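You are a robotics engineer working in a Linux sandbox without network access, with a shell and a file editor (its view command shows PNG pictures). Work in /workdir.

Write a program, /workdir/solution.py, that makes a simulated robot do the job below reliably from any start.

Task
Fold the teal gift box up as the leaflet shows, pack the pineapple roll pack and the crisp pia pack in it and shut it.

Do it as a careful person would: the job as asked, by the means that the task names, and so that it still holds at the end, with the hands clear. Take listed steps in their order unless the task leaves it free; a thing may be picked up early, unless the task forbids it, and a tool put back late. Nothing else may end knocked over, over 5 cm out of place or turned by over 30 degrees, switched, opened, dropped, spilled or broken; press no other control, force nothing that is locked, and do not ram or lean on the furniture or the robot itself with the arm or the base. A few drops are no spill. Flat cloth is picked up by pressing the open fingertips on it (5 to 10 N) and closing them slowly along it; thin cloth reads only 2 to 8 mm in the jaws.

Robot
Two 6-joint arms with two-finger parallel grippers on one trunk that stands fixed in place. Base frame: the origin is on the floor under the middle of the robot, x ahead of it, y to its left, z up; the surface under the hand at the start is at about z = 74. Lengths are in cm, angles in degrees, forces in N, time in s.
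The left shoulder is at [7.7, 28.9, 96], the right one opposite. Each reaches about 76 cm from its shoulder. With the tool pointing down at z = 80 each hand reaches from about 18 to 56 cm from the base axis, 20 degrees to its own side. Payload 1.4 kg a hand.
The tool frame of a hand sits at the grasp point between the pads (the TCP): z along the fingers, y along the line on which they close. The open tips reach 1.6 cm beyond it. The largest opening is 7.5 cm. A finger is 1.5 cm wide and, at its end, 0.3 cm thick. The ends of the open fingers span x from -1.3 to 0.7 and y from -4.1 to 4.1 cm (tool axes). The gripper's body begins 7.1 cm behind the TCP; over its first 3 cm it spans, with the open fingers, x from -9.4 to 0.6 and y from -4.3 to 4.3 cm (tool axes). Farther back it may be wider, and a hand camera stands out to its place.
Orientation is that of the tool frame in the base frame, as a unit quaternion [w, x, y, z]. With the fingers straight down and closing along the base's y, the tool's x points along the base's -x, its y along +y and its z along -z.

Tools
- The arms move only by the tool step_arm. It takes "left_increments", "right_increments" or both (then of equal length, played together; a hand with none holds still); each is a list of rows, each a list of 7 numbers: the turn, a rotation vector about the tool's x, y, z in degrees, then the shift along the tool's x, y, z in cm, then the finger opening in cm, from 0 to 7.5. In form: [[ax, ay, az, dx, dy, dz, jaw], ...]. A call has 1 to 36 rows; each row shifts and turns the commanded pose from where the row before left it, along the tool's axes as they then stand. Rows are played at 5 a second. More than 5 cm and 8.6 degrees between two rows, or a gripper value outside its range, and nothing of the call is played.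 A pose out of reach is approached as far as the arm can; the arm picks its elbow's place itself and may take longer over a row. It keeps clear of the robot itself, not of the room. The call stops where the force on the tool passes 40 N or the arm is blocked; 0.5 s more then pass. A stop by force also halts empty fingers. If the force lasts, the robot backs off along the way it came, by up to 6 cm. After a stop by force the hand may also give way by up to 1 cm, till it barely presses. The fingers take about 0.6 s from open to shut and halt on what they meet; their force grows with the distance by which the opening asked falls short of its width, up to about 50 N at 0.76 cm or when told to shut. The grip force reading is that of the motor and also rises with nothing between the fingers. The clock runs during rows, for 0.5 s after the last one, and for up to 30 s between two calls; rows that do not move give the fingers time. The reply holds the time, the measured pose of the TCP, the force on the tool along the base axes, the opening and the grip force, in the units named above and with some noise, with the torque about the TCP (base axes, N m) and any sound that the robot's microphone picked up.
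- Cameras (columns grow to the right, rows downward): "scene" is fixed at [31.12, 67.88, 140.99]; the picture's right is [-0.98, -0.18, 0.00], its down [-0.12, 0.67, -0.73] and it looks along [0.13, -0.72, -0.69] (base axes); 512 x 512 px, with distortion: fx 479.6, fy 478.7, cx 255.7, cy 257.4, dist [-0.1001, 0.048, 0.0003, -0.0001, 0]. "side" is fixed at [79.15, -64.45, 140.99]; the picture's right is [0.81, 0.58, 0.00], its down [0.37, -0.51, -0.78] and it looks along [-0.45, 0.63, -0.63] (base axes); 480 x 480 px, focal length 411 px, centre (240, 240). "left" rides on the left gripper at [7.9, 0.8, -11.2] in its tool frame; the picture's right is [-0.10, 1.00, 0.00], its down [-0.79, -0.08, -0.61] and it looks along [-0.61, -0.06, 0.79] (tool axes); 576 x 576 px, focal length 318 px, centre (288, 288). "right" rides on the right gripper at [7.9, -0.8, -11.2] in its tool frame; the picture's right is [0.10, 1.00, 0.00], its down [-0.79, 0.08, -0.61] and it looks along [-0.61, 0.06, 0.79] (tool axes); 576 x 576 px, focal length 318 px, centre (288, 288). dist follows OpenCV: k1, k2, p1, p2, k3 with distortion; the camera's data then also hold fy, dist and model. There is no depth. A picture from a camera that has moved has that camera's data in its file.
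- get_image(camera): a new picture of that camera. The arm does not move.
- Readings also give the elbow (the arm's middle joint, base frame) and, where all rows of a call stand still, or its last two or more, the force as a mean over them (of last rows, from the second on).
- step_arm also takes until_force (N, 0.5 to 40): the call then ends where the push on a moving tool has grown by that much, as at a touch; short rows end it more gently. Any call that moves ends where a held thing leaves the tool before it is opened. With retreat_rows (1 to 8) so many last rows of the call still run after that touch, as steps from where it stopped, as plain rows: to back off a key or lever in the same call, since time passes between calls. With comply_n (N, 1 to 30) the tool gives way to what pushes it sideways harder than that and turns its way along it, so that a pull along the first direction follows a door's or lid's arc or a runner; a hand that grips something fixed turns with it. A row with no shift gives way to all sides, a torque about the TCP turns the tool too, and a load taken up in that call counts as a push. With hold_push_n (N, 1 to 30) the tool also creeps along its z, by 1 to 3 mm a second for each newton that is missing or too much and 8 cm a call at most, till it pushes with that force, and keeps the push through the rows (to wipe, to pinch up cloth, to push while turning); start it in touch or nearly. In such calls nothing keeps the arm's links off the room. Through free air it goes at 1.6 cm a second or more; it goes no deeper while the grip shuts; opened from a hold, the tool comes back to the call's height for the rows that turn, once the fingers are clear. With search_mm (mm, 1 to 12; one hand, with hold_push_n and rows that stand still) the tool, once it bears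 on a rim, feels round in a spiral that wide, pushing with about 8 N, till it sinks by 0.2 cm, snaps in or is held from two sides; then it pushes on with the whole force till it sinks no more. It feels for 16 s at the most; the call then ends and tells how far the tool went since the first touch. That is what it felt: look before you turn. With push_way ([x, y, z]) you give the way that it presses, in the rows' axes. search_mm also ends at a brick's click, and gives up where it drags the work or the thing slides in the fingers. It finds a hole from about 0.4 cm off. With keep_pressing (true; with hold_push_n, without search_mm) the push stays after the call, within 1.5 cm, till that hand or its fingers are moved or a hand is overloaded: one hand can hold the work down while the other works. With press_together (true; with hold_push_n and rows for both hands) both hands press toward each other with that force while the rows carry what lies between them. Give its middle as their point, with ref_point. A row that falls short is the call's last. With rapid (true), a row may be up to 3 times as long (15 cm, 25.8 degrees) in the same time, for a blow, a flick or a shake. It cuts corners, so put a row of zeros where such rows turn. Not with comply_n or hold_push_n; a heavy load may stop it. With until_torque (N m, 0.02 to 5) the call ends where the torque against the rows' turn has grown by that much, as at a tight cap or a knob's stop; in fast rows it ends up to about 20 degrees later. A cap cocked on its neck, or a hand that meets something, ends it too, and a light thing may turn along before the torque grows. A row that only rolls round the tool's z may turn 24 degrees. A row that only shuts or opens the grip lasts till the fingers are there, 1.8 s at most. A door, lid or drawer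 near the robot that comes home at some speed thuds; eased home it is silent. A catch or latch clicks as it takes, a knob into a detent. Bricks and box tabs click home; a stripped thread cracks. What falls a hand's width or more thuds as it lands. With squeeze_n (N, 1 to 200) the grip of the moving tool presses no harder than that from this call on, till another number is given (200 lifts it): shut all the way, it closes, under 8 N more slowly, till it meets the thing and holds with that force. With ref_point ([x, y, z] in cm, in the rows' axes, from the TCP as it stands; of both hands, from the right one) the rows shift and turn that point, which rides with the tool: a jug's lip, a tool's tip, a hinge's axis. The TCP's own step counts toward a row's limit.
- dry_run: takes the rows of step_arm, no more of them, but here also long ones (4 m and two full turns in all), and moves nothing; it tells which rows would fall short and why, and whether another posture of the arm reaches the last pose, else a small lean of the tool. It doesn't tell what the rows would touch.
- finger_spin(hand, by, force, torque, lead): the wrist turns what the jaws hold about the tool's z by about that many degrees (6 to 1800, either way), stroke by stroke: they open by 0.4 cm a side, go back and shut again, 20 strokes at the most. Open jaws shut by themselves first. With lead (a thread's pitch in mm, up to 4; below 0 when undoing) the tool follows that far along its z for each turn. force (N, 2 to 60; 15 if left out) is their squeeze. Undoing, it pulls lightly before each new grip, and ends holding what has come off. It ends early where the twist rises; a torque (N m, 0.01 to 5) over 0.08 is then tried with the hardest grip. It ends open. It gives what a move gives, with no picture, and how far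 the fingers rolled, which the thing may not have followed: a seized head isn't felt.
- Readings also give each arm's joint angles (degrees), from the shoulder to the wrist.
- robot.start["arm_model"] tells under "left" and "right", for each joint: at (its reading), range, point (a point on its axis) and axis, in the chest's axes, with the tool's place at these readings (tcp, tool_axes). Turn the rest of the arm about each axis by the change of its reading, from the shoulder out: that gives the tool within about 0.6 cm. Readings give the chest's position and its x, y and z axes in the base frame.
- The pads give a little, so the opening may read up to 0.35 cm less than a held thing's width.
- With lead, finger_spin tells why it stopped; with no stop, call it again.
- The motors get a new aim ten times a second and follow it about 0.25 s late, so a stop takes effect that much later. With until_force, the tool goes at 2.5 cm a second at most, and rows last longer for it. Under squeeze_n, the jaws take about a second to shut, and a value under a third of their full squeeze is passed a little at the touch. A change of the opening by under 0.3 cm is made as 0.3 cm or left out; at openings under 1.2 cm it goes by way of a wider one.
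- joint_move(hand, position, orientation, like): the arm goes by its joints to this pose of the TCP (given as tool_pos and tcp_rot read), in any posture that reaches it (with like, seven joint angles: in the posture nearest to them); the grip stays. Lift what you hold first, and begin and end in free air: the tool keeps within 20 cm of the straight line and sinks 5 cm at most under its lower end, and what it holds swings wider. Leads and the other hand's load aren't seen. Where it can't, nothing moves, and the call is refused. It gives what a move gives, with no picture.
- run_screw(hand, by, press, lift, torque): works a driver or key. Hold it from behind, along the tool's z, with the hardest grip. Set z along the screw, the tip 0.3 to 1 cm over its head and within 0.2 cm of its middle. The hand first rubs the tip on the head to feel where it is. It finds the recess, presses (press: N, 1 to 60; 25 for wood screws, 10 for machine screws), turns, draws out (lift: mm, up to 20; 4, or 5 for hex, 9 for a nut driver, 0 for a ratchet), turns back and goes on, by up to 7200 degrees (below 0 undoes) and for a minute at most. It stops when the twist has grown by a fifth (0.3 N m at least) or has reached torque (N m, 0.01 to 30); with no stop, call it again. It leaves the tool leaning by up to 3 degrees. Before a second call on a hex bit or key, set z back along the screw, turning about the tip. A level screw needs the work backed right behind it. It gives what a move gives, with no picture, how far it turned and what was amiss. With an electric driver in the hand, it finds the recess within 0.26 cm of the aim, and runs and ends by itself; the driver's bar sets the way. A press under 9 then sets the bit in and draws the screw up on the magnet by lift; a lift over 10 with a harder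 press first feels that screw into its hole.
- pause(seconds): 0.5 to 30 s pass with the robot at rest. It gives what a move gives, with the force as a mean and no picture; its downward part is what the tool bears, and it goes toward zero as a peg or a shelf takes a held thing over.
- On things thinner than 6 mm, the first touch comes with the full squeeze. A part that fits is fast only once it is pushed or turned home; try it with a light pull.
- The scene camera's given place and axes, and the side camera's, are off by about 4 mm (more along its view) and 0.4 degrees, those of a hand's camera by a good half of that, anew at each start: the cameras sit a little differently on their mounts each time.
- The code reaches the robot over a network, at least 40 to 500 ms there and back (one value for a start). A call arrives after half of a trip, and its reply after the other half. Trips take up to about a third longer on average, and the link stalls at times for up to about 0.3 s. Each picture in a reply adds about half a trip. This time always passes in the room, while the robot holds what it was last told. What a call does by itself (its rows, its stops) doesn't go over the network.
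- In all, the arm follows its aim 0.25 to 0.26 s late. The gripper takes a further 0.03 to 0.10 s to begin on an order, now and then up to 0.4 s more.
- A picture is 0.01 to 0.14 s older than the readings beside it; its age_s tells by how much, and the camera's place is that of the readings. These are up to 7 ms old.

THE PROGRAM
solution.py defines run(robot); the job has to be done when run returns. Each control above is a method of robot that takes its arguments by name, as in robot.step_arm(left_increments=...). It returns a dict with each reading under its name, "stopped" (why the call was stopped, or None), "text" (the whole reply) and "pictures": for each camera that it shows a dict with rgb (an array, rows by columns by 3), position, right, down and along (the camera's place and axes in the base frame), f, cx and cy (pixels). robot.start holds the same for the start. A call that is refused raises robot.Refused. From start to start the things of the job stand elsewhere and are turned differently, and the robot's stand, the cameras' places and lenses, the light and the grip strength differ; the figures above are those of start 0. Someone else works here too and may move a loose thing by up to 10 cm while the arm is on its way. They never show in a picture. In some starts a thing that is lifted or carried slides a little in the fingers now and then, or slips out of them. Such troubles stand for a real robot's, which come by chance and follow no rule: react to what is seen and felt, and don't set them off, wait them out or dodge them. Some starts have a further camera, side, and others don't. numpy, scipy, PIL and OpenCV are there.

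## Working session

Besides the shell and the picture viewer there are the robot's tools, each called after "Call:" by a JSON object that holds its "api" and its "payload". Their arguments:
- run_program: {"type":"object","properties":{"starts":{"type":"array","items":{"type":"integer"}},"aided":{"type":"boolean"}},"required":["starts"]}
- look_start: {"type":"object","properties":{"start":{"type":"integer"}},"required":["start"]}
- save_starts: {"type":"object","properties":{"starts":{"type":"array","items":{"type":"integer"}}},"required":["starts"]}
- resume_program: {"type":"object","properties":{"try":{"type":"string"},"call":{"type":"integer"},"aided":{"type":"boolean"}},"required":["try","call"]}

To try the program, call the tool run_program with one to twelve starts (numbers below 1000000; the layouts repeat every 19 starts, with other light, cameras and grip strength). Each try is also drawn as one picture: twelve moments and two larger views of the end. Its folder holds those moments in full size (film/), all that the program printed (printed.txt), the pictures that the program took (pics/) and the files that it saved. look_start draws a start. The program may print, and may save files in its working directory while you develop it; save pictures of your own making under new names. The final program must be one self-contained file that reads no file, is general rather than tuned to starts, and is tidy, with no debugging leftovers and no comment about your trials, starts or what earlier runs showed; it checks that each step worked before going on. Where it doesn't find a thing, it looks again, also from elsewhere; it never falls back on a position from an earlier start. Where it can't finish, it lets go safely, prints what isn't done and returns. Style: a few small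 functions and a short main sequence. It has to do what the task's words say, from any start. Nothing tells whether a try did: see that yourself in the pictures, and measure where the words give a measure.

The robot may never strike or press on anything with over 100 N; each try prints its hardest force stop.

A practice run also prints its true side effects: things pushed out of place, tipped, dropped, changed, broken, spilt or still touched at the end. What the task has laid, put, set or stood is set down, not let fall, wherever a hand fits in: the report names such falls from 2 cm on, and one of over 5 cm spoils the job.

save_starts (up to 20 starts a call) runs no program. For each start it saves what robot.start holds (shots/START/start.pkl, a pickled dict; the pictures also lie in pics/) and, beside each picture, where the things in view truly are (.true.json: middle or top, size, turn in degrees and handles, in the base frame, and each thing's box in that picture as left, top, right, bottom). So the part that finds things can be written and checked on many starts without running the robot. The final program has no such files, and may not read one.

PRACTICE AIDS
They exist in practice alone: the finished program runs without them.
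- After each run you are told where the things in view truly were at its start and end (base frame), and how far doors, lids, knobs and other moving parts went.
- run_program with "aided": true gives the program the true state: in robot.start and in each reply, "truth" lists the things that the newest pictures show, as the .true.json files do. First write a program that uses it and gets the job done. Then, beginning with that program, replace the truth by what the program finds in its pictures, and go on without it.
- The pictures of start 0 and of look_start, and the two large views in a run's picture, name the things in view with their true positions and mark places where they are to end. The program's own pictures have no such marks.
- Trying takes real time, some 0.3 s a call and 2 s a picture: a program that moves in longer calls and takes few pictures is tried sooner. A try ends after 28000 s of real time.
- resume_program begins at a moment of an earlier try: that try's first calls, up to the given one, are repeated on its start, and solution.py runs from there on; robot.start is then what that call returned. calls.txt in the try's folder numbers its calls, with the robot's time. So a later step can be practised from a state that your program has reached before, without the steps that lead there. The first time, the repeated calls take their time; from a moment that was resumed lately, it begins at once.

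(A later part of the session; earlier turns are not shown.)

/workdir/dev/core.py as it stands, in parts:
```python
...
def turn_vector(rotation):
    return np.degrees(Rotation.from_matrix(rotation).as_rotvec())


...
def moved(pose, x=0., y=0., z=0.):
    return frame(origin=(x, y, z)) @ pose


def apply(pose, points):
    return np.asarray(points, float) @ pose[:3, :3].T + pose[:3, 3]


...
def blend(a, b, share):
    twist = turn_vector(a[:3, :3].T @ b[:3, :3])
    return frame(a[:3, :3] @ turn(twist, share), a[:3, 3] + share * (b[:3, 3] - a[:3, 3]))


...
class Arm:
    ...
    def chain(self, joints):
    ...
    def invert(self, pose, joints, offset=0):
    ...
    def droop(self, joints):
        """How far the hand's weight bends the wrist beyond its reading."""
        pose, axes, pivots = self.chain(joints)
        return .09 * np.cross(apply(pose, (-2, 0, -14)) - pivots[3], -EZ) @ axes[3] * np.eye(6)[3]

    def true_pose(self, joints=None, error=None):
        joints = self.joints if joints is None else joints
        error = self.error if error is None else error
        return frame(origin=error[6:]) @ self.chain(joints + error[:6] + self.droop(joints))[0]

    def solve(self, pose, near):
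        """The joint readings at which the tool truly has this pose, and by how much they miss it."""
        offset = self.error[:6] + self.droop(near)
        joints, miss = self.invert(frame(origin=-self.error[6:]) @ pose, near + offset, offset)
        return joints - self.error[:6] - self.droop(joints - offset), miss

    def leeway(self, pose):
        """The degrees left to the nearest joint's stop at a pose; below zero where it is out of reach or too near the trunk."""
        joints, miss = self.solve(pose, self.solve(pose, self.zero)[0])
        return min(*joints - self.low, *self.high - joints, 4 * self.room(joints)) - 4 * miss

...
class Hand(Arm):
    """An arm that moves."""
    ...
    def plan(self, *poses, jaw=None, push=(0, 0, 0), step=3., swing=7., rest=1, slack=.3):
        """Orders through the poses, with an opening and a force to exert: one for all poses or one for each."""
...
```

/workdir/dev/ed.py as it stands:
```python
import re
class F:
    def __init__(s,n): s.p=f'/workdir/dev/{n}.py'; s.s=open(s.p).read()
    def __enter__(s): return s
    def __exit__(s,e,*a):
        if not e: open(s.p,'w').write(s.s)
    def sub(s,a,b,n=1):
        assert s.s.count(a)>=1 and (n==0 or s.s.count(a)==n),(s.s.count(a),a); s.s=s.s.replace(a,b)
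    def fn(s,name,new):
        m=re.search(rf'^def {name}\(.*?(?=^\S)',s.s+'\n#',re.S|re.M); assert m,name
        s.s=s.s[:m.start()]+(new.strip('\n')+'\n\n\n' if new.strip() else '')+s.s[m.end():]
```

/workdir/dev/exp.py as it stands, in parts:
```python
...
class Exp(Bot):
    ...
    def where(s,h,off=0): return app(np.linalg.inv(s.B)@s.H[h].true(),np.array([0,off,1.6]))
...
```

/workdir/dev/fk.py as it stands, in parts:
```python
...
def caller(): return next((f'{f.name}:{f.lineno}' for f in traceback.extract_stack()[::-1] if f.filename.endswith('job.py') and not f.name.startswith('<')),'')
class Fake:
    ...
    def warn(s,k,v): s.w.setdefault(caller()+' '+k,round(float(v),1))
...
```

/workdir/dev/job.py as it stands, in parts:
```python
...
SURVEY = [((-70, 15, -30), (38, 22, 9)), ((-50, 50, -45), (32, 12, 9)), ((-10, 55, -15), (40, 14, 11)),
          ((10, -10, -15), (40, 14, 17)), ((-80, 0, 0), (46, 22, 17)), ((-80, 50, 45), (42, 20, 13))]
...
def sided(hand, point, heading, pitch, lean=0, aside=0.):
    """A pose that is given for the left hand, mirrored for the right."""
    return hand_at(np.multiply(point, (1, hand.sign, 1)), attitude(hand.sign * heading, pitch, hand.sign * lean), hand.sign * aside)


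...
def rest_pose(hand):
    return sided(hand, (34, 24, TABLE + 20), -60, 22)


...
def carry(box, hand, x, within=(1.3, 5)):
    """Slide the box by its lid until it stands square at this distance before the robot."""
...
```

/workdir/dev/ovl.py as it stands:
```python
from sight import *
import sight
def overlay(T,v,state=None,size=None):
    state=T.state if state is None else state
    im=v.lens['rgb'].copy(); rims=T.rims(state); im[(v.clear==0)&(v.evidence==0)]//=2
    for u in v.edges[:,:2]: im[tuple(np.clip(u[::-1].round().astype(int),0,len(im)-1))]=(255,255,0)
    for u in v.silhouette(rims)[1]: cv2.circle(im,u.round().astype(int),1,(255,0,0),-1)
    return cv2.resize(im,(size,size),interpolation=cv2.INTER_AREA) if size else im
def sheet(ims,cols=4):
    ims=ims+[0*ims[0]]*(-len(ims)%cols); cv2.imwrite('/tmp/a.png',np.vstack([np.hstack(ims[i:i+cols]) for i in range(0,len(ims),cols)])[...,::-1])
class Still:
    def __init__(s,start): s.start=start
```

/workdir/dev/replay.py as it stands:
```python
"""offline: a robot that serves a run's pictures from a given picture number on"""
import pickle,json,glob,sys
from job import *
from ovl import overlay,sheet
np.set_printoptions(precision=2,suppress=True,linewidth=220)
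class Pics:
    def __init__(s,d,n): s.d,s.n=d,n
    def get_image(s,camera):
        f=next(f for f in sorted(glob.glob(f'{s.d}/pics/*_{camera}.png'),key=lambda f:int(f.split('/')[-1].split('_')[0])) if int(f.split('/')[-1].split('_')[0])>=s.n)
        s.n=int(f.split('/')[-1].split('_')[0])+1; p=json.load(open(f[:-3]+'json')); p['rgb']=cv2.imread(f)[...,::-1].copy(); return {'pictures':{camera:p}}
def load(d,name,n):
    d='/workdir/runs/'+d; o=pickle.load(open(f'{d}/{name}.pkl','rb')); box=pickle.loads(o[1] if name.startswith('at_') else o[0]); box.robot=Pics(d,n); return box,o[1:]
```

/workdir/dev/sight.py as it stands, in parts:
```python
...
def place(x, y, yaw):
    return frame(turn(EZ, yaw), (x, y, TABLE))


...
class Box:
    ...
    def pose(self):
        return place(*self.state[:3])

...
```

```bash
cd /workdir; cat > /tmp/e.py <<'E'
from ed import F
import re
with F('core') as f:
    f.sub("""            miss = np.r_[pose[:3, 3] - now[:3, 3], 15 * np.radians(turn_vector(pose[:3, :3] @ now[:3, :3].T))]
            if np.linalg.norm(miss) < .01:
                break
            slope = np.r_[np.cross(axes, now[:3, 3] - pivots).T, 15 * axes.T]
            change = np.degrees(np.linalg.solve(slope.T @ slope + .3 * np.eye(6), slope.T @ miss))
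            joints = np.clip(joints + change * min(1, 25 / np.abs(change).max()), self.low + offset, self.high + offset)
""","""            miss = np.r_[pose[:3, 3] - now[:3, 3], 7 * np.radians(turn_vector(pose[:3, :3] @ now[:3, :3].T))]
            slope = np.r_[np.cross(axes, now[:3, 3] - pivots).T, 7 * axes.T]
            for _ in range(2):
                change = np.degrees(np.linalg.solve(slope.T @ slope + .1 * np.eye(6), slope.T @ miss))
                slope[:, np.where(change > 0, joints >= self.high + offset, joints <= self.low + offset)] = 0
            if np.abs(change).max() < .02:
                break
            joints = np.clip(joints + change * min(1, 25 / np.abs(change).max()), self.low + offset, self.high + offset)
""")
    f.sub("- 4 * miss","- 8 * miss")
    f.sub(", rest=1, slack=.3):",", rest=1):")
    f.sub("""                aim, miss = self.solve(blend(goal, pose, share), aim)
                if miss > slack:
""","""                aim, miss = self.solve(blend(goal, pose, share), aim)
                if miss > 6:
""")
    f.sub("apply(self.goal, TIP))","apply(self.true_pose(self.aim), TIP))")
with F('job') as f:
    f.s=re.sub(r", slack=[\d.]+","",f.s)
with F('fk') as f:
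    f.sub("            if rows and H.true_pose","            if rows and (gap(H.true_pose(H.aim),H.goal)[0]>.25 or gap(H.true_pose(H.aim),H.goal)[1]>5) and 'survey' not in caller(): s.warn(k[0]+' off %.1f'%gap(H.true_pose(H.aim),H.goal)[0],gap(H.true_pose(H.aim),H.goal)[1])\n            if rows and H.true_pose")
E
dev/py /tmp/e.py && time dev/py dev/fk.py | grep -v '{}$'
```

```text
  STOP survey:100 the right hand cannot reach [ 46. -12.  92.]
7 t=784 dq4 [-3, 0] {'lever:214 hands': 1.8}
real	0m47.989s
user	1m34.300s
sys	0m0.222s
```

```bash
cd /workdir; cat > /tmp/t.py <<'E'
import pickle
from job import *
np.set_printoptions(precision=0,suppress=True)
s=pickle.load(open('/workdir/shots/0/start.pkl','rb')); R=type('R',(),{'start':s})
for middle in -9,-4,0,4,9:
  H=Hand(R,'right'); H.plan(rest_pose(H)); print(middle,end=' ')
  for angles,point in SURVEY:
    T=moved(sided(H,point,*angles),y=middle,z=TABLE)
    try: H.plan(T,step=4); print(np.round(gap(H.true_pose(H.aim),T)),round(H.leeway(T)),end='; ')
    except Trouble as e: print('X',H.aim,H.solve(T,H.solve(T,H.zero)[0]),end='; ')
  print()
print(H.low,H.high)
E
dev/py /tmp/t.py
```

```text
-9 [0. 0.] 3; [0. 0.] 22; [0. 0.] 12; [0. 0.] 8; [0. 0.] 13; [0. 0.] 16; 
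-4 [0. 0.] 7; [0. 0.] 19; [0. 0.] 13; [0. 0.] 10; [0. 0.] 12; [0. 0.] 18; 
0 [0. 0.] 9; [0. 0.] 19; [0. 0.] 14; [0. 0.] 11; [0. 0.] 11; [0. 0.] 14; 
4 [0. 0.] 11; [0. 0.] 19; [0. 0.] 16; [0. 0.] 11; [0. 0.] 8; [0. 0.] 14; 
9 [0. 0.] 13; [0. 0.] 19; [0. 0.] 18; [0. 0.] 10; [0. 0.] 3; [0. 0.] 15; 
[-145.  -85.   22.  -85.    5. -115.] [170. 115. 172.  85. 175. 115.]
```

```bash
cd /workdir; cat > /tmp/t.py <<'E'
from fk import *
for n in range(19):
  F=Fake(n,n); H=F.H['right']; H.plan(rest_pose(H)); t=F.T['teal gift box']; middle=np.clip(apply(place(*t['centre'][:2],t['yaw']+90),5*EX)[1],-9,9)
  for angles,point in SURVEY:
    T=moved(sided(H,point,*angles),y=middle,z=TABLE)
    try: H.plan(T,step=4)
    except Trouble as e:
        print(n,middle,H.error); q=H.aim
        for s in np.linspace(0,1,14): q,m=H.solve(blend(H.goal,T,s),q); print(q,round(m,1))
        break
E
dev/py /tmp/t.py
```

```text
5 9.0 [ 1.1  0.1 -0.5 -3.1  2.6  0.4 -1.6 -1.1 -0.3]
[24.4 49.9 50.  83.4 69.5 33.9] 0.0
[24.5 51.3 46.9 85.  70.5 27.3] 0.1
[24.6 51.4 46.  85.  71.7 20.9] 0.3
[24.8 51.5 45.2 85.  72.9 14.4] 0.5
[25.  51.5 44.6 85.  74.4  7.9] 0.7
[25.3 51.4 44.1 85.  75.8  1.4] 0.8
[25.9 63.5 22.  84.8 77.5 -2.3] 6.3
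[26.2 63.3 22.  85.  79.7 -7. ] 6.2
[ 26.5  63.2  22.   85.   81.8 -11.8] 6.2
[ 26.8  63.1  22.   85.   83.8 -16.5] 6.2
[ 27.   63.2  22.   85.   85.9 -21.3] 6.2
[ 27.2  63.2  22.   85.   87.9 -26.1] 6.2
[ 27.4  50.2  45.3  85.1  86.4 -45.3] 0.5
[ 27.4  49.8  46.2  85.   87.6 -52.1] 0.3
```

```bash
cd /workdir; cat > /tmp/e.py <<'E'
from ed import F
import re
with F('core') as f:
    a=f.s.index("    def invert("); b=f.s.index("    def droop(")
    f.s=f.s[:a]+'''    def invert(self, pose, joints, offset=0):
        limits = np.array([self.low, self.high]) + offset
        joints = np.clip(joints, *limits)
        for stride in 30 * .8 ** np.arange(25):
            now, axes, pivots = self.chain(joints)
            miss = np.r_[pose[:3, 3] - now[:3, 3], 7 * np.radians(turn_vector(pose[:3, :3] @ now[:3, :3].T))]
            if np.linalg.norm(miss) < .005:
                break
            slope = np.r_[np.cross(axes, now[:3, 3] - pivots).T, 7 * axes.T]
            joints = joints + lsq_linear(np.radians(slope), miss, np.clip(limits - joints, -stride, stride), 'bvls').x
        return joints, np.linalg.norm(miss)

'''+f.s[b:]
    f.sub("from scipy.spatial.transform","from scipy.optimize import lsq_linear\nfrom scipy.spatial.transform")
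E
dev/py /tmp/e.py && time dev/py dev/fk.py | grep -v '{}$'
```

```text
7 t=784 dq4 [-3, 0] {'lever:214 hands': 1.8}
real	0m59.964s
user	1m53.181s
sys	0m0.161s
```

```bash
cd /workdir; cat > /tmp/e.py <<'E'
from ed import F
with F('job') as f:
    f.sub("(34, 24, TABLE + 20)","(34, 27, TABLE + 20)")
E
dev/py /tmp/e.py && dev/py dev/fk.py 7 3
```

```text
7 t=786 dq4 [-3, 0] {}
3 t=763 dq4 [-2, -1] {}
```

Call:
{"api": "run_program", "payload": {"starts": [7,14,15,12], "aided": true}}

```text
start 7: the program ran to its end; ended at 360 s after 279 calls; force stops 0; side effects: none; picture: runs/095_start7/film.png
truly, at the start (base frame, cm): teal gift box middle [48.2, 6.4, 74.1], turned -158.0 degrees; pineapple roll pack middle [41.9, 35.2, 74.9], turned -12.0 degrees; teal gift box inside top [48.4, 6.0, 74.3], turned -158.0 degrees; crisp pia pack middle [41.4, -30.2, 74.9], turned 67.0 degrees; teal gift box right front ear middle [35.1, 10.5, 74.1], turned to -0.0 degrees (shut 90.0, open 0.0); teal gift box front wall middle [44.8, 14.7, 74.1], turned to 0.0 degrees (shut 90.0, open 0.0); teal gift box right inner wall middle [31.5, -0.5, 74.1], turned to 0.0 degrees (shut 90.0, open 0.0); teal gift box right wall top middle [34.5, 0.8, 74.1], turned to 0.0 degrees (shut 90.0, open 0.0); teal gift box right outer wall middle [37.7, 2.1, 74.1], turned to -0.0 degrees (shut 90.0, open 0.0); teal gift box right back ear middle [41.8, -5.8, 74.1], turned to 0.0 degrees (shut 90.0, open 0.0); teal gift box left front ear middle [54.7, 18.6, 74.1], turned to -0.0 degrees (shut 90.0, open 0.0); teal gift box right lid wing middle [46.2, -13.7, 74.1], turned to 0.0 degrees (shut 90.0, open 0.0); teal gift box left outer wall middle [58.8, 10.7,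 74.1], turned to -0.0 degrees (shut 90.0, open 0.0); teal gift box back wall middle [51.6, -1.9, 74.1], turned to -0.0 degrees (shut 90.0, open 0.0); teal gift box left wall top middle [61.9, 12.0, 74.1], turned to 0.0 degrees (shut 90.0, open 0.0); teal gift box lid middle [55.0, -10.0, 74.1], turned to -0.0 degrees (shut 90.0, open 0.0)
truly, at the end (base frame, cm): teal gift box middle [45.4, 6.4, 74.2], turned -139.0 degrees; pineapple roll pack middle [38.3, 39.3, 74.9], turned -1.0 degrees; teal gift box inside top [45.7, 6.1, 74.3], turned -139.0 degrees; crisp pia pack middle [37.6, -39.7, 74.9], turned -1.0 degrees; teal gift box front wall middle [39.8, 13.0, 75.5], turned to 25.9 degrees (shut 90.0, open 0.0); teal gift box left front ear middle [47.8, 19.8, 75.4], turned to 0.0 degrees (shut 90.0, open 0.0); teal gift box right lid wing middle [49.9, -13.2, 74.2], turned to -0.0 degrees (shut 90.0, open 0.0); teal gift box right inner wall middle [31.7, -5.4, 74.2], turned to -0.0 degrees (shut 90.0, open 0.0); teal gift box right back ear middle [43.1, -7.2, 74.2], turned to 0.0 degrees (shut 90.0, open 0.0); teal gift box right front ear middle [31.8, 5.9, 75.4], turned to 0.0 degrees (shut 90.0, open 0.0); teal gift box right wall top middle [34.2, -3.2, 74.2], turned to -0.0 degrees (shut 90.0, open 0.0); teal gift box left outer wall middle [54.0, 13.9, 74.2], turned to 0.0 degrees (shut 90.0, open 0.0); teal gift box right outer wall middle [36.8, -1.0, 74.2], turned to 0.0 degrees (shut 90.0, open 0.0); teal gift box left wall top middle [56.6, 16.1, 74.2], turned to -0.0 degrees (shut 90.0, open 0.0); teal gift box left inner wall middle [59.1, 18.3, 74.2], turned to -0.0 degrees (shut 90.0, open 0.0); teal gift box lid middle [57.0, -7.0, 74.2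], turned to 0.0 degrees (shut 90.0, open 0.0)
truly, parts that move: teal gift box right front ear turns from 90 (shut) to 0 (open) degrees: -0 at the start, -0 to -0 on the way, 0 at the end; teal gift box front wall turns from 90 (shut) to 0 (open) degrees: 0 at the start, 0 to 56.4 on the way, 25.9 at the end; teal gift box right inner wall turns from 90 (shut) to 0 (open) degrees: 0 at the start, 0 to 0 on the way, -0 at the end; teal gift box right wall top turns from 90 (shut) to 0 (open) degrees: 0 at the start, 0 to 0 on the way, -0 at the end; teal gift box right outer wall turns from 90 (shut) to 0 (open) degrees: -0 at the start, -0 to 0.1 on the way, 0 at the end; teal gift box right back ear turns from 90 (shut) to 0 (open) degrees: 0 at the start, 0 to 0 on the way, 0 at the end; teal gift box left front ear turns from 90 (shut) to 0 (open) degrees: -0 at the start, -0 to -0 on the way, 0 at the end; teal gift box right lid wing turns from 90 (shut) to 0 (open) degrees: 0 at the start, 0 to 0 on the way, -0 at the end
STOP in set_up could not slide the blank into place

start 14: the program ran to its end; ended at 661 s after 420 calls; force stops 0; side effects: none; picture: runs/095_start14/film.png
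truly, at the start (base frame, cm): teal gift box middle [43.9, 5.6, 74.1], turned -108.0 degrees; pineapple roll pack middle [61.5, 30.3, 74.9], turned -22.0 degrees; teal gift box inside top [44.3, 5.5, 74.3], turned -108.0 degrees; crisp pia pack middle [43.2, -22.9, 74.9], turned 22.0 degrees; teal gift box right front ear middle [32.2, -1.7, 74.1], turned to -0.0 degrees (shut 90.0, open 0.0); teal gift box right inner wall middle [38.2, -11.6, 74.1], turned to 0.0 degrees (shut 90.0, open 0.0); teal gift box right wall top middle [39.3, -8.4, 74.1], turned to 0.0 degrees (shut 90.0, open 0.0); teal gift box right outer wall middle [40.3, -5.2, 74.1], turned to -0.0 degrees (shut 90.0, open 0.0); teal gift box front wall middle [35.4, 8.4, 74.1], turned to 0.0 degrees (shut 90.0, open 0.0); teal gift box right back ear middle [49.0, -7.2, 74.1], turned to 0.0 degrees (shut 90.0, open 0.0); teal gift box back wall middle [52.4, 2.8, 74.1], turned to -0.0 degrees (shut 90.0, open 0.0); teal gift box left front ear middle [38.8, 18.5, 74.1], turned to -0.0 degrees (shut 90.0, open 0.0); teal gift box right lid wing middle [57.9, -8.9, 74.1], turned to 0.0 degrees (shut 90.0, open 0.0); teal gift box left outer wall middle [47.5, 16.5, 74.1], turned to -0.0 degrees (shut 90.0, open 0.0); teal gift box left inner wall middle [49.5, 22.9, 74.1], turned to 0.0 degrees (shut 90.0, open 0.0); teal gift box lid middle [60.8, 0.1, 74.1], turned to -0.0 degrees (shut 90.0, open 0.0)
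truly, at the end (base frame, cm): teal gift box middle [41.4, -0.3, 74.1], turned -86.0 degrees; pineapple roll pack middle [38.0, 39.4, 74.9], turned 0.0 degrees; teal gift box inside top [41.8, -0.2, 74.3], turned -86.0 degrees; crisp pia pack middle [38.1, -40.0, 74.9], turned 0.0 degrees; teal gift box left wall top middle [40.5, 11.8, 79.3], turned to 37.6 degrees (shut 90.0, open 0.0); teal gift box left lid wing middle [46.8, 9.6, 86.1], turned to 12.2 degrees (shut 90.0, open 0.0); teal gift box right inner wall middle [42.8, -18.2, 74.9], turned to 12.7 degrees (shut 90.0, open 0.0); teal gift box left inner wall middle [40.7, 8.9, 80.4], turned to 75.1 degrees (shut 90.0, open 0.0); teal gift box right lid wing middle [48.8, -9.2, 86.1], turned to 0.4 degrees (shut 90.0, open 0.0); teal gift box right wall top middle [42.6, -15.0, 74.2], turned to 0.5 degrees (shut 90.0, open 0.0); teal gift box left outer wall middle [40.6, 9.9, 76.6], turned to 51.9 degrees (shut 90.0, open 0.0); teal gift box right front ear middle [38.6, -8.8, 77.2], turned to 83.6 degrees (shut 90.0, open 0.0); teal gift box left front ear middle [37.3, 7.7, 77.2], turned to 84.5 degrees (shut 90.0, open 0.0); teal gift box right outer wall middle [42.3, -11.6, 74.2], turned to 0.5 degrees (shut 90.0, open 0.0); teal gift box left back ear middle [44.3, 8.1, 77.2], turned to 87.7 degrees (shut 90.0, open 0.0); teal gift box right back ear middle [45.5, -8.0, 77.2], turned to 88.4 degrees (shut 90.0, open 0.0)
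truly, parts that move: teal gift box right front ear turns from 90 (shut) to 0 (open) degrees: -0 at the start, -25.5 to 157.3 on the way, 83.6 at the end; teal gift box right inner wall turns from 90 (shut) to 0 (open) degrees: 0 at the start, 0 to 36.3 on the way, 12.7 at the end; teal gift box right wall top turns from 90 (shut) to 0 (open) degrees: 0 at the start, 0 to 8.7 on the way, 0.5 at the end; teal gift box right outer wall turns from 90 (shut) to 0 (open) degrees: -0 at the start, -0.1 to 3.9 on the way, 0.5 at the end; teal gift box front wall turns from 90 (shut) to 0 (open) degrees: 0 at the start, 0 to 147.3 on the way, 86.9 at the end; teal gift box right back ear turns from 90 (shut) to 0 (open) degrees: 0 at the start, -24.5 to 165.3 on the way, 88.4 at the end; teal gift box back wall turns from 90 (shut) to 0 (open) degrees: -0 at the start, -0 to 147.2 on the way, 85.9 at the end; teal gift box left front ear turns from 90 (shut) to 0 (open) degrees: -0 at the start, -26 to 153.6 on the way, 84.5 at the end
Trouble while trying to stand the front wall up: right hand out of reach, approached as far as the arm can: row 1 (row 1: the arm can't take that pose from this posture; short by 0.0 cm and 4.0 degrees)
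STOP in fold_sides could not latch the left side

start 15: the program ran to its end; ended at 273 s after 199 calls; force stops 0; side effects: none; picture: runs/095_start15/film.png
truly, at the start (base frame, cm): teal gift box middle [29.5, -0.8, 74.1], turned -122.0 degrees; pineapple roll pack middle [26.5, 34.2, 74.9], turned 0.0 degrees; teal gift box inside top [29.8, -1.0, 74.3], turned -122.0 degrees; crisp pia pack middle [37.0, -29.8, 74.9], turned -163.0 degrees; teal gift box right back ear middle [31.4, -14.5, 74.1], turned to 0.0 degrees (shut 90.0, open 0.0); teal gift box back wall middle [37.1, -5.5, 74.1], turned to -0.0 degrees (shut 90.0, open 0.0); teal gift box right outer wall middle [23.5, -10.5, 74.1], turned to -0.0 degrees (shut 90.0, open 0.0); teal gift box right wall top middle [21.7, -13.4, 74.1], turned to 0.0 degrees (shut 90.0, open 0.0); teal gift box right lid wing middle [39.7, -18.2, 74.1], turned to 0.0 degrees (shut 90.0, open 0.0); teal gift box right inner wall middle [19.9, -16.2, 74.1], turned to 0.0 degrees (shut 90.0, open 0.0); teal gift box lid middle [44.6, -10.2, 74.1], turned to -0.0 degrees (shut 90.0, open 0.0); teal gift box right front ear middle [16.4, -5.2, 74.1], turned to -0.0 degrees (shut 90.0, open 0.0); teal gift box left front ear middle [27.6, 12.9, 74.1], turned to -0.0 degrees (shut 90.0, open 0.0); teal gift box front wall middle [21.9, 3.9, 74.1], turned to 0.0 degrees (shut 90.0, open 0.0); teal gift box left back ear middle [42.6, 3.6, 74.1], turned to 0.0 degrees (shut 90.0, open 0.0); teal gift box left outer wall middle [35.5, 8.9, 74.1], turned to -0.0 degrees (shut 90.0, open 0.0)
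truly, at the end (base frame, cm): teal gift box middle [32.6, -2.0, 74.1], turned -87.0 degrees; pineapple roll pack middle [38.2, 40.0, 74.9], turned 0.0 degrees; teal gift box inside top [33.0, -1.9, 74.3], turned -87.0 degrees; crisp pia pack middle [38.2, -39.5, 74.9], turned 179.0 degrees; teal gift box right inner wall middle [33.5, -20.0, 74.2], turned to 0.1 degrees (shut 90.0, open 0.0); teal gift box right wall top middle [33.4, -16.7, 74.2], turned to 0.1 degrees (shut 90.0, open 0.0); teal gift box left inner wall middle [31.6, 16.1, 74.2], turned to -0.0 degrees (shut 90.0, open 0.0); teal gift box right lid wing middle [47.8, -10.6, 82.2], turned to 0.0 degrees (shut 90.0, open 0.0); teal gift box right outer wall middle [33.2, -13.3, 74.2], turned to 0.4 degrees (shut 90.0, open 0.0); teal gift box right back ear middle [41.3, -12.1, 76.0], turned to 0.1 degrees (shut 90.0, open 0.0); teal gift box left wall top middle [31.8, 12.8, 74.2], turned to -0.0 degrees (shut 90.0, open 0.0); teal gift box left lid wing middle [46.5, 8.2, 82.4], turned to 8.7 degrees (shut 90.0, open 0.0); teal gift box right front ear middle [24.3, -13.0, 74.2], turned to 0.6 degrees (shut 90.0, open 0.0); teal gift box left back ear middle [40.2, 9.1, 76.0], turned to 0.1 degrees (shut 90.0, open 0.0); teal gift box left outer wall middle [32.0, 9.4, 74.2], turned to 0.2 degrees (shut 90.0, open 0.0); teal gift box left front ear middle [23.2, 8.2, 74.2], turned to 0.9 degrees (shut 90.0, open 0.0)
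truly, parts that move: teal gift box right back ear turns from 90 (shut) to 0 (open) degrees: 0 at the start, 0 to 0.1 on the way, 0.1 at the end; teal gift box back wall turns from 90 (shut) to 0 (open) degrees: -0 at the start, -0 to 91.9 on the way, 38.7 at the end; teal gift box right outer wall turns from 90 (shut) to 0 (open) degrees: -0 at the start, -0 to 0.4 on the way, 0.4 at the end; teal gift box right wall top turns from 90 (shut) to 0 (open) degrees: 0 at the start, 0 to 0.1 on the way, 0.1 at the end; teal gift box right lid wing turns from 90 (shut) to 0 (open) degrees: 0 at the start, 0 to 0 on the way, 0 at the end; teal gift box right inner wall turns from 90 (shut) to 0 (open) degrees: 0 at the start, 0 to 0.1 on the way, 0.1 at the end; teal gift box lid turns from 90 (shut) to 0 (open) degrees: -0 at the start, -0 to 23.3 on the way, 7.6 at the end; teal gift box right front ear turns from 90 (shut) to 0 (open) degrees: -0 at the start, -0 to 0.6 on the way, 0.6 at the end
STOP in lift_flaps could not move the box into reach

start 12: the program ran to its end; ended at 264 s after 208 calls; force stops 0; side effects: none; picture: runs/095_start12/film.png
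truly, at the start (base frame, cm): teal gift box middle [32.6, -0.6, 74.1], turned -144.0 degrees; pineapple roll pack middle [53.4, 28.9, 74.9], turned -47.0 degrees; teal gift box inside top [32.8, -1.0, 74.3], turned -144.0 degrees; crisp pia pack middle [29.5, -30.9, 74.9], turned -66.0 degrees; teal gift box left front ear middle [36.0, 12.7, 74.1], turned to -0.0 degrees (shut 90.0, open 0.0); teal gift box front wall middle [27.4, 6.6, 74.1], turned to 0.0 degrees (shut 90.0, open 0.0); teal gift box left outer wall middle [41.8, 6.0, 74.1], turned to -0.0 degrees (shut 90.0, open 0.0); teal gift box left wall top middle [44.6, 8.0, 74.1], turned to 0.0 degrees (shut 90.0, open 0.0); teal gift box left inner wall middle [47.3, 9.9, 74.1], turned to 0.0 degrees (shut 90.0, open 0.0); teal gift box right outer wall middle [23.3, -7.3, 74.1], turned to -0.0 degrees (shut 90.0, open 0.0); teal gift box right wall top middle [20.5, -9.3, 74.1], turned to -0.0 degrees (shut 90.0, open 0.0); teal gift box right front ear middle [18.8, 0.3, 74.1], turned to -0.0 degrees (shut 90.0, open 0.0); teal gift box right back ear middle [29.1, -14.0, 74.1], turned to 0.0 degrees (shut 90.0, open 0.0); teal gift box right inner wall middle [17.8, -11.2, 74.1], turned to -0.0 degrees (shut 90.0, open 0.0); teal gift box left back ear middle [46.3, -1.6, 74.1], turned to 0.0 degrees (shut 90.0, open 0.0); teal gift box back wall middle [37.8, -7.9, 74.1], turned to -0.0 degrees (shut 90.0, open 0.0)
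truly, at the end (base frame, cm): teal gift box middle [31.9, -2.1, 74.1], turned -87.0 degrees; pineapple roll pack middle [37.6, 39.9, 74.9], turned 0.0 degrees; teal gift box inside top [32.3, -2.1, 74.3], turned -87.0 degrees; crisp pia pack middle [37.5, -39.8, 74.9], turned 0.0 degrees; teal gift box right inner wall middle [32.9, -20.2, 74.2], turned to 0.1 degrees (shut 90.0, open 0.0); teal gift box right wall top middle [32.7, -16.9, 74.2], turned to 0.1 degrees (shut 90.0, open 0.0); teal gift box left inner wall middle [31.0, 16.0, 74.2], turned to 0.0 degrees (shut 90.0, open 0.0); teal gift box right lid wing middle [47.1, -10.8, 82.2], turned to 0.0 degrees (shut 90.0, open 0.0); teal gift box right outer wall middle [32.5, -13.5, 74.2], turned to 0.4 degrees (shut 90.0, open 0.0); teal gift box right back ear middle [40.6, -12.3, 76.0], turned to 0.1 degrees (shut 90.0, open 0.0); teal gift box left wall top middle [31.2, 12.7, 74.2], turned to 0.0 degrees (shut 90.0, open 0.0); teal gift box left lid wing middle [45.9, 8.1, 82.4], turned to 8.0 degrees (shut 90.0, open 0.0); teal gift box right front ear middle [23.7, -13.2, 74.2], turned to 0.5 degrees (shut 90.0, open 0.0); teal gift box left back ear middle [39.5, 8.9, 76.0], turned to 0.1 degrees (shut 90.0, open 0.0); teal gift box left outer wall middle [31.3, 9.3, 74.2], turned to 0.2 degrees (shut 90.0, open 0.0); teal gift box left front ear middle [22.6, 8.0, 74.2], turned to 1.0 degrees (shut 90.0, open 0.0)
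truly, parts that move: teal gift box left front ear turns from 90 (shut) to 0 (open) degrees: -0 at the start, -0 to 1.2 on the way, 1 at the end; teal gift box front wall turns from 90 (shut) to 0 (open) degrees: 0 at the start, 0 to 0 on the way, 0 at the end; teal gift box left outer wall turns from 90 (shut) to 0 (open) degrees: -0 at the start, -0 to 1.4 on the way, 0.2 at the end; teal gift box left wall top turns from 90 (shut) to 0 (open) degrees: 0 at the start, 0 to 0 on the way, 0 at the end; teal gift box left inner wall turns from 90 (shut) to 0 (open) degrees: 0 at the start, 0 to 0 on the way, 0 at the end; teal gift box right outer wall turns from 90 (shut) to 0 (open) degrees: -0 at the start, -0 to 0.4 on the way, 0.4 at the end; teal gift box right wall top turns from 90 (shut) to 0 (open) degrees: -0 at the start, -0 to 0.1 on the way, 0.1 at the end; teal gift box right front ear turns from 90 (shut) to 0 (open) degrees: -0 at the start, -0 to 0.5 on the way, 0.5 at the end
STOP in lift_flaps could not move the box into reach
```

```bash
cd /workdir; dev/lg 095 set_up 'lever:215|shift_blank:185' | awk '/start7/{p=1} /start1[245]/{p=0} p' | head -12;  dev/lg 095 set_up 'lever:215|shift_blank:185' | awk '/start14/{p=1} /start(7|12|15)/{p=0} p'; grep -h "grip_gently" runs/095_*/log.txt | grep -vE "w 5\.[78]" | sed -E 's/.* w //; s/ F.*//' | tr '\n' ' '; grep -h "^#.*shift_blank" runs/095_start1[25]/log.txt | cut -c1-70
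```

```text
--- start7
== set_up @75 t=86.3
#76 set_up:235 [48.1 6.5 -67.5] d[-0.1 0.1 0.5] q0.91
#91 lever:222 [48. 6.8 -67.5] d[-0.1 0.3 0.5] q0.92
#108 lever:222 [48. 6.7 -67.1] d[-0.2 0.4 -0.1] q0.92 F=18.
#125 lever:222 [48.1 6.4 -66.7] d[-0.1 0.4 0.3] q0.92 F=28.
#131 shift_blank:187 [48.1 6.3 -66.8] d[-0.1 0.3 0.2] q0.93 F=27
#153 shift_blank:201 [44.7 6.4 -52.1] d[-0.1 0.2 -0.1] q0.90 F=27.
#158 shift_blank:187 [44.7 6.5 -52.3] d[-0.1 0.3 -0.3] q0.93 F=27
#178 shift_blank:201 [44.6 6.5 -51.9] d[-0.1 0.2 0.1] q0.92 F=27.
#183 shift_blank:187 [44.7 6.5 -52.1] d[-0. 0.2 -0.1] q0.93 F=27
#203 shift_blank:201 [44.8 6.7 -51.5] d[-0. 0.2 0.5] q0.91 F=27.
--- start14
== set_up @76 t=94.9
#77 set_up:235 [43.2 5.8 -18. ] d[-0.7 0.2 0. ] q0.89
#94 lever:222 [43. 6. -18.] d[-0.9 0.4 0. ] q0.90 F=19.
#111 lever:222 [43.1 6.1 -18.1] d[-0.9 0.4 -0.1] q0.88 F=27.
#117 shift_blank:187 [43.2 6. -18.2] d[-0.8 0.3 -0.2] q0.90 F=26
#133 shift_blank:201 [35.3 1.2 0.1] d[-0.7 0.3 0.1] q0.89 F=25.
== lift_flaps @136 t=174.9
#148 lever:222 [35.3 1. -0.1] d[-0.6 0.2 -0.1] q0.89 F=25 LW=14.
#156 lift_back:253 [35.2 1.1 -0.1] d[-0.7 0.3 -0.1] q0.91 F=25. LW=13
#170 lift_back:265 [35.3 1. -0. ] d[-0.6 0.1 -0. ] q0.89 F=25 B=42 LW=24.
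#188 lever:222 [35.3 1. 0.2] d[-0.6 0.3 0.2] q0.89 F=25. B=42. RI=13. LW=25
#203 lever:222 [35.4 0.7 0.3] d[-0.6 0.1 0.3] q0.90 F=25. B=41. LI=14. RI=13. LW=24.
== raise_walls @207 t=290.3
#209 twist_wall:321 [35.4 0.8 0.2] d[-0.6 0.2 0.2] q0.86 F=24. B=41. LI=14. RI=13. LW=24
#224 twist_wall:337 [37.9 1.8 -10.3] d[-0.6 0.2 0.7] q0.87 F=25. B=78. LBe=-12. RBe=-11/-8 LI=15 RI=13. LW=24.
#233 twist_wall:345 [37.6 1.4 -7. ] d[-0.6 0.2 -0. ] q0.87 F=25 B=82 LBe=-13. RBe=-12. LI=14. RI=13. LW=24.
#247 slide:289 [41.7 -0.1 0.2] d[-0.7 0.3 0.2] q0.86 F=25 B=83 LBe=-14. RBe=-12. LI=14. RI=13. LW=14.
#252 twist_wall:321 [41.7 -0.2 0.2] d[-0.7 0.2 0.2] q0.85 F=25. B=82. LBe=-14 RBe=-12. LI=15. RI=13. LW=14.
#267 twist_wall:337 [41.5 -0.3 1.6] d[-0.7 0.3 0.6] q0.84 F=87. B=85. LFe=-11. RFe=-4/-8 LBe=-13 RBe=-12. LI=15. RI=13. LW=14.
! #273 raise_walls>twist_wall:342 None ["right hand out of reach, approached as far as the arm can: row 1 (row 1: the arm can't take that pose from this posture; short by 0.0 cm and 4.0 degr
#278 raise_walls:352 [40.8 0.2 4.6] d[-0.7 0.3 0.6] q0.86 F=72 B=85 LFe=-12. RFe=-4/-10 LBe=-14. RBe=-12. LI=14. RI=14. LW=14.
== fold_ears @281 t=442.7
#288 lean_lid:359 [41.3 0.1 4.1] d[-0.7 0.3 0.1] q0.80 F=71. B=83. LFe=-12. RFe=-4 LBe=-14. RBe=-11. LI=15. RI=14 LW=14/4
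#301 sweep_ear:393 [41.3 0.2 4.2] d[-0.6 0.3 0.2] q0.90 F=71 B=84. LFe=-13 RFe=-6/-10 LBe=-14. RBe=84?/88 LI=15 RI=14. lid=-1/-4 LW=14/4
#313 sweep_ear:393 [41.1 0.3 4.2] d[-0.6 0.3 0.2] q0.88 F=78. B=84. LFe=-13 RFe=80?/84 LBe=-14. RBe=84/88 LI=15 RI=14. lid=-2. LW=14/4
#321 nudge_front:405 [41.1 0.5 4.6] d[-0.6 0.5 0.6] q0.82 F=89. B=84. LFe=-12 RFe=80/84 LBe=-14. RBe=84/88 LI=15 RI=14 LW=13/4
#330 fold_ears:417 [40.8 0.1 4.7] d[-0.7 0.1 0.7] q0.84 F=89 B=83 LFe=-12. RFe=80/84 LBe=-14. RBe=85/88 LI=15. RI=14. LW=13.
#338 lean_lid:359 [41. 0.3 5.8] d[-0.4 0.3 0.8] q0.85 F=89. B=83. LFe=-13 RFe=80/84 LBe=-13. RBe=85/88 LI=15 RI=14. LW=14.
#350 sweep_ear:393 [40.8 0.2 5. ] d[-0.6 0.2 0. ] q0.84 F=89 B=82. LFe=-13. RFe=80/84 LBe=82?/88 RBe=85/88 LI=15. RI=14 LW=13.
#362 sweep_ear:393 [40.8 0.2 5.2] d[-0.6 0.3 0.2] q0.87 F=77 B=82. LFe=81?/84 RFe=80/84 LBe=82/88 RBe=85/88 LI=15. RI=14 LW=13.
#370 nudge_front:405 [40.7 0.3 4.8] d[-0.7 0.4 -0.2] q0.86 F=90. B=81. LFe=81/84 RFe=80/84 LBe=83/88 RBe=84/88 LI=15 RI=14 LW=12.
#379 fold_ears:417 [40.8 0.2 5.1] d[-0.6 0.3 0.1] q0.85 F=89 B=81 LFe=81/84 RFe=80/84 LBe=83/88 RBe=84/88 LI=15. RI=14. LW=13.
== fold_sides @382 t=597.1
#387 lean_lid:359 [40.7 0.3 5.3] d[-0.6 0.3 0.3] q0.85 F=90. B=81. LFe=81 RFe=80/84 LBe=83/88 RBe=84/88 LI=15 RI=14. LW=13.
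#394 roll_side:434 [40.8 0.1 5.2] d[-0.5 0.2 0.2] q0.86 F=90/87 B=80. LFe=81/90 RFe=80 LBe=83/90 RBe=85/88 LO=92. LT=28?/13 LI=26?/41 RI=14 LW=13.
#399 lean_lid:359 [40.7 0. 5.2] d[-0.7 0.1 0.2] q0.86 F=90/87 B=89. LFe=81/90 RFe=80 LBe=83/90 RBe=85/88 LO=92. LT=27/13 LI=25/41 RI=14 LW=13.
#417 roll_side:447 [40.7 -0.1 4.6] d[-0.7 0.2 0.6] q0.84 F=90 B=87 LFe=90?/84 RFe=80/84 LBe=90?. RBe=85/88 LO=56/52 LT=79?/38 LI=107?/75 RI=14. LW=13.
== STOP could not latch the left side
5.14/2 ! #47 take_pack>grip_gently:127 stopped in row 2 (right hand): the held thing left the tool; the commanded pose is now the measured one [] 4.64/2 ! #66 take_pack>grip_gently:127 stopped in row 2 (left hand): the held thing left the tool; the commanded pose is now the measured one [] 5.15/2 4.64/2 5.15/3 ! #46 take_pack>grip_gently:127 stopped in row 2 (right hand): the held thing left the tool; the commanded pose is now the measured one [] 4.68/2 ! #66 take_pack>grip_gently:127 stopped in row 2 (left hand): the held thing left the tool; the commanded pose is now the measured one [] 5.14/3 ! #47 take_pack>grip_gently:127 stopped in row 2 (right hand): the held thing left the tool; the commanded pose is now the measured one [] 4.66/2 #85 set_up>shift_blank:187 [ 32.7  -0.8 -54.4] d[ 0.1 -0.2 -0.4] q0.91
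#105 set_up>shift_blank:201 [28.3 -0.  -4.7] d[ 0.1 -0.   0.3] q0.94
#80 set_up>shift_blank:187 [ 29.3  -1.  -31.8] d[-0.2 -0.2  0.2] q0.89
#96 set_up>shift_blank:201 [28.4 -0.3 -2.8] d[-0.2 -0.2  0.2] q0.89
```

```bash
cd /workdir; dev/ll 095 7 135 148 | sed -E 's/ w [0-9.\/]+//g; s/shift_blank://'; dev/ll 095 7 162 166 | sed -E 's/ w [0-9.\/]+//g; s/shift_blank://'; echo; dev/ll 095 15 136 165 | sed -E 's/slide://'; echo; dev/ll 095 14 382 417
```

```text
135 190 L at [14.1 10.2 0.8] err [-0.3 -1.3 1.3] F [-2 1 1] gap 2.1 R at [13.3 -11 0.3] err [0 -0.2 0.8] F [-2 -1 8] gap 1.6
136 196 L at [13.4 9.4 0.2] err [-0.2 -0.9 0.4] F [6 -4 -2] gap 0.8 R at [12.7 -9.5 1] err [0.4 0.1 0.9] F [-2 -2 0] gap 0.6
137 196 L at [12.7 8.2 0.2] err [-0.3 -0.7 0.4] F [6 -3 -2] gap 0.7 R at [12.3 -8.5 0.4] err [0.2 -0.1 0.6] F [-4 -3 4] gap 1.0
138 196 L at [12 8.2 0.3] err [0.1 -0.8 0.6] F [6 -5 -1] gap 1.3 R at [12.7 -8.5 0.3] err [0.3 0.4 0.9] F [-2 0 6] gap 2.0
139 196 L at [11.2 7.6 0.4] err [-0.1 -1 0.9] F [5 -3 -1] gap 1.5 R at [12.8 -8.5 0.4] err [0.2 0.9 1] F [0 3 4] gap 1.5
140 196 L at [10.1 7.3 0.4] err [0.1 -0.9 1] F [5 -3 -2] gap 1.4 R at [13.1 -8.5 0.4] err [0.2 1.1 1] F [0 3 3] gap 1.8
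141 196 L at [9.1 6.8 0.3] err [0.1 -1.1 0.9] F [4 -3 0] gap 1.5 R at [13.6 -8.4 0.4] err [0.3 0.9 1] F [1 4 2] gap 1.7
142 196 L at [7.8 6.2 0.3] err [0.2 -1 0.9] F [4 -3 -2] gap 1.7 R at [13.8 -8.5 0.4] err [0.3 1 1] F [1 2 2] gap 1.7
143 196 L at [6.7 5.5 0.3] err [0.2 -1.1 0.9] F [4 -4 -1] gap 1.8 R at [14.1 -8.4 0.4] err [0.4 0.8 0.9] F [1 2 0] gap 1.4
144 196 L at [5.4 4.7 0.3] err [0.3 -1.1 0.9] F [3 -3 -2] gap 1.8 R at [14.3 -8.4 0.4] err [0.5 0.7 0.7] F [0 0 0] gap 0.9
145 196 L at [4 3.7 0.3] err [0.3 -1 0.9] F [4 -3 -2] gap 1.8 R at [14.1 -8.3 0.3] err [0.5 0.7 0.9] F [-2 -1 3] gap 1.1
146 196 L at [2.6 2.6 0.3] err [0.3 -1 0.9] F [4 -4 -1] gap 1.8 R at [14 -8.2 0.3] err [0.6 0.6 0.9] F [-2 -2 5] gap 1.0
147 196 L at [1.3 1.2 0.3] err [0.3 -1.3 0.9] F [4 -2 -1] gap 1.5 R at [13.9 -8.2 0.3] err [0.8 0.4 0.9] F [-2 -3 3] gap 1.1
148 196 L at [-0.1 0.1 0.3] err [0.4 -1.1 0.9] F [3 -2 -1] gap 1.5 R at [13.6 -8.2 0.4] err [1 0.2 1] F [-1 -1 2] gap 1.5
162 190 L at [13.8 9.8 0.7] err [-0.5 -1.3 1.2] F [-2 0 2] gap 2.3 R at [13.2 -11 0] err [0.1 -0.1 0.5] F [-1 -2 5] gap 1.4
163 196 L at [13.1 9 -0.3] err [-0.5 -0.9 -0.1] F [6 -2 -2] gap 1.2 R at [12.9 -10.5 0] err [-0.3 -0.6 0] F [-4 -2 2] gap 0.9
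164 196 L at [12.4 7.6 -0.1] err [-0.8 -0.8 -0.2] F [6 -2 -2] gap 1.4 R at [12.5 -8.5 0.6] err [0.4 -0.1 0.4] F [-4 -3 2] gap 0.9
165 196 L at [11.5 7.6 0.1] err [-0.4 -0.8 -0.1] F [4 -2 -2] gap 1.6 R at [12.8 -8.4 0.3] err [0.4 0.2 0.7] F [-1 -1 9] gap 1.8
166 196 L at [10.3 7.2 0.1] err [-0.6 -0.7 -0.1] F [5 -3 -2] gap 1.6 R at [12.9 -8.5 0.2] err [0.3 0.5 0.8] F [-3 1 10] gap 2.0

#136 lift_back:265 [28.7 -0.1 -3.7] d[-0.1 -0.1 0.3] q0.92 B=40 LW=27.
140 279 L at [14.3 13.3 8.1] err [0.4 -0.2 -0.1] w 6.47/0 F [-5 0 0] gap 0.5
141 280 L at [9.7 5.7 10.4] err [-0.1 0.2 -0.4] w 6.47/0 F [5 -1 -1] gap 1.0
142 281 L at [9.6 5.5 10.9] err [-0.1 0 0.1] w 6.47/0 F [2 1 -1] gap 1.6
143 282 L at [8.7 5.2 11.7] err [-1 -0.2 0.8] w 0.22/34 F [1 0 0] gap 1.4
144 283 L at [15.6 6.3 11.9] err [-0.8 -0.3 1.1] w 0.23/35 F [-7 0 1] gap 1.4
145 284 L at [15.7 6.4 11.7] err [-0.7 -0.3 0.9] w 0.23/35 F [0 0 5] gap 2.8
146 284 L at [16 6.4 11.4] err [-0.4 -0.3 0.5] w 0.23/36 F [0 0 5] gap 3.4
147 285 L at [17.5 7.2 9.4] err [1.1 0.4 -1.4] w 5.98/0 F [1 0 1] gap 1.2
148 286 L at [20.9 7.4 7.8] err [0.1 0.4 0] w 5.98/0 F [-8 1 1] gap 0.4
149 287 L at [20.6 15.7 8.1] err [0.3 0.7 0.2] w 5.98/0 F [-8 0 0] gap 0.6
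150 withdraw:51 L at [3.1 27.2 20.3] err [-0.5 -0.2 0.3] w 0.00/44 F [2 1 1] gap 0.6
#151 289 [30.5 -2.9 1.1] d[-0.3 -0.2 0.1] q0.90 B=39 lid=1/6 LW=17/11
155 279 L at [14.2 13.5 7.8] err [0.2 0 -0.2] w 6.53/0 F [-6 0 1] gap 0.6
156 280 L at [9.6 5.5 10.4] err [-0.1 0 -0.4] w 6.53/0 F [5 0 -1] gap 0.8
157 281 L at [9.7 5.5 10.8] err [0 0 0] w 6.53/0 F [4 0 -1] gap 0.8
158 282 L at [9.3 5.3 11.4] err [-0.4 -0.2 0.6] w 0.25/35 F [4 1 1] gap 0.4
159 283 L at [14.9 7.9 11.7] err [-0.1 -0.2 0.9] w 0.25/35 F [-6 -1 1] gap 1.0
160 284 L at [15 7.9 11.5] err [-0.1 -0.2 0.7] w 0.25/34 F [1 -1 6] gap 2.3
161 284 L at [15 7.8 11.2] err [0 -0.3 0.4] w 0.25/35 F [2 -1 5] gap 2.6
162 285 L at [15.2 8.4 9.7] err [0.2 0.3 -1.1] w 5.98/0 F [2 0 1] gap 1.1
163 286 L at [19.8 8.4 7.8] err [0.1 0.4 0] w 5.98/0 F [-8 0 0] gap 0.4
164 287 L at [20.1 16.6 7.9] err [0.3 0.6 0.2] w 5.98/0 F [-7 0 0] gap 0.6
165 withdraw:51 L at [3.8 30.1 20] err [-0.2 0.2 0] w 0.00/44 F [3 -1 1] gap 0.5

383 hold_lid:365 R at [7.3 -13.9 11.7] err [0.2 0.1 0.2] w 6.02/0 F [-6 0 0] gap 0.5
384 hold_lid:366 R at [7.7 -5.4 11.5] err [0.1 0.1 0.1] w 6.02/0 F [-5 -1 0] gap 0.6
385 hold_lid:368 R at [7.7 -5.4 11.5] err [0.1 0.1 0.1] w 0.21/56 F [-4 0 0] gap 0.6
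386 lean_lid:357 R at [7.8 -5.4 11.2] err [0.1 0.1 0] w 0.21/56 F [-5 -1 5] gap 3.6
#387 lean_lid:359 [40.7 0.3 5.3] d[-0.6 0.3 0.3] q0.85 F=90 B=81 LFe=81 RFe=80/84 LBe=83/88 RBe=84/88 LI=15 RI=14 LW=13.
391 roll_side:430 L at [-2.3 22.4 0.9] err [-0.2 0 0] w 0.00/43 F [0 0 2] gap 0.4
392 roll_side:432 L at [-2.2 19.1 0.9] err [-0.2 0.1 -0.3] w 0.00/43 F [2 4 -2] gap 0.7
393 follow:427 L at [-2.1 7.1 7.8] err [0 -0.2 0.1] w 6.55/0 F [-3 4 2] gap 0.5
#394 roll_side:434 [40.8 0.1 5.2] d[-0.5 0.2 0.2] q0.86 F=90/87 B=80 LFe=81/90 RFe=80 LBe=83/90 RBe=85/88 LO=92 LT=28?/13 LI=26?/41 RI=14 LW=13.
398 lean_lid:357 R at [6 -5.4 11.5] err [0.2 0.1 0.1] w 0.21/56 F [5 -1 6] gap 2.7
#399 lean_lid:359 [40.7 0 5.2] d[-0.7 0.1 0.2] q0.86 F=90/87 B=89 LFe=81/90 RFe=80 LBe=83/90 RBe=85/88 LO=92 LT=27/13 LI=25/41 RI=14 LW=13.
403 follow:427 L at [-1.1 6.6 2.1] err [0.3 -0.5 0.5] w 3.02/0 F [-2 2 1] gap 1.3
404 roll_side:437 L at [-1.2 6.8 1.8] err [0.2 -0.4 0.2] w 3.02/1 F [0 -1 4] gap 3.1
405 roll_side:440 L at [-0.9 7.7 1.8] err [0.4 0 0.3] w 1.12/22 F [2 -3 0] gap 0.5
406 roll_side:441 L at [-1.3 7.5 1.5] err [0.1 -0.4 0.1] w 1.54/30 F [-4 7 9] gap 3.7
407 roll_side:440 L at [-0.8 7.6 1.6] err [0.5 -0.2 0.1] w 0.84/32 F [3 -3 -2] gap 0.5
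408 roll_side:441 L at [-1.2 7.2 1.4] err [0.1 -0.7 0] w 1.46/35 F [-3 8 9] gap 3.7
409 roll_side:440 L at [-0.8 7.7 1.6] err [0.5 -0.1 0.1] w 0.84/48 F [3 -4 -1] gap 0.5
410 roll_side:441 L at [-1.2 6.7 1.6] err [0.2 -1.2 0.2] w 1.22/56 F [-5 12 11] gap 4.1
411 roll_side:444 L at [-1.3 7.6 1.4] err [0 -0.3 -0.1] w 2.53/0 F [2 -3 -2] gap 0.7
412 withdraw:51 L at [-4.1 27.4 20] err [0.2 0 0] w 0.00/43 F [-3 -1 -3] gap 0.1
413 let_slip:374 R at [6.2 -5.5 11.7] err [0.3 0 0.3] w 0.21/56 F [2 -1 1] gap 0.4
414 let_slip:375 R at [6.2 -5.4 11.7] err [0.3 0.1 0.3] w 4.54/0 F [3 -2 0] gap 0.3
415 let_slip:376 R at [6.2 -14.2 12.7] err [0.3 -0.1 0.3] w 4.54/0 F [-6 2 1] gap 0.3
416 withdraw:51 R at [-8.9 -26 20.2] err [0.2 0.3 0.2] w 0.00/43 F [3 0 1] gap 1.0
#417 roll_side:447 [40.7 -0.1 4.6] d[-0.7 0.2 0.6] q0.84 F=90 B=87 LFe=90?/84 RFe=80/84 LBe=90? RBe=85/88 LO=56/52 LT=79?/38 LI=107?/75 RI=14 LW=13.
== STOP could not latch the left side
```

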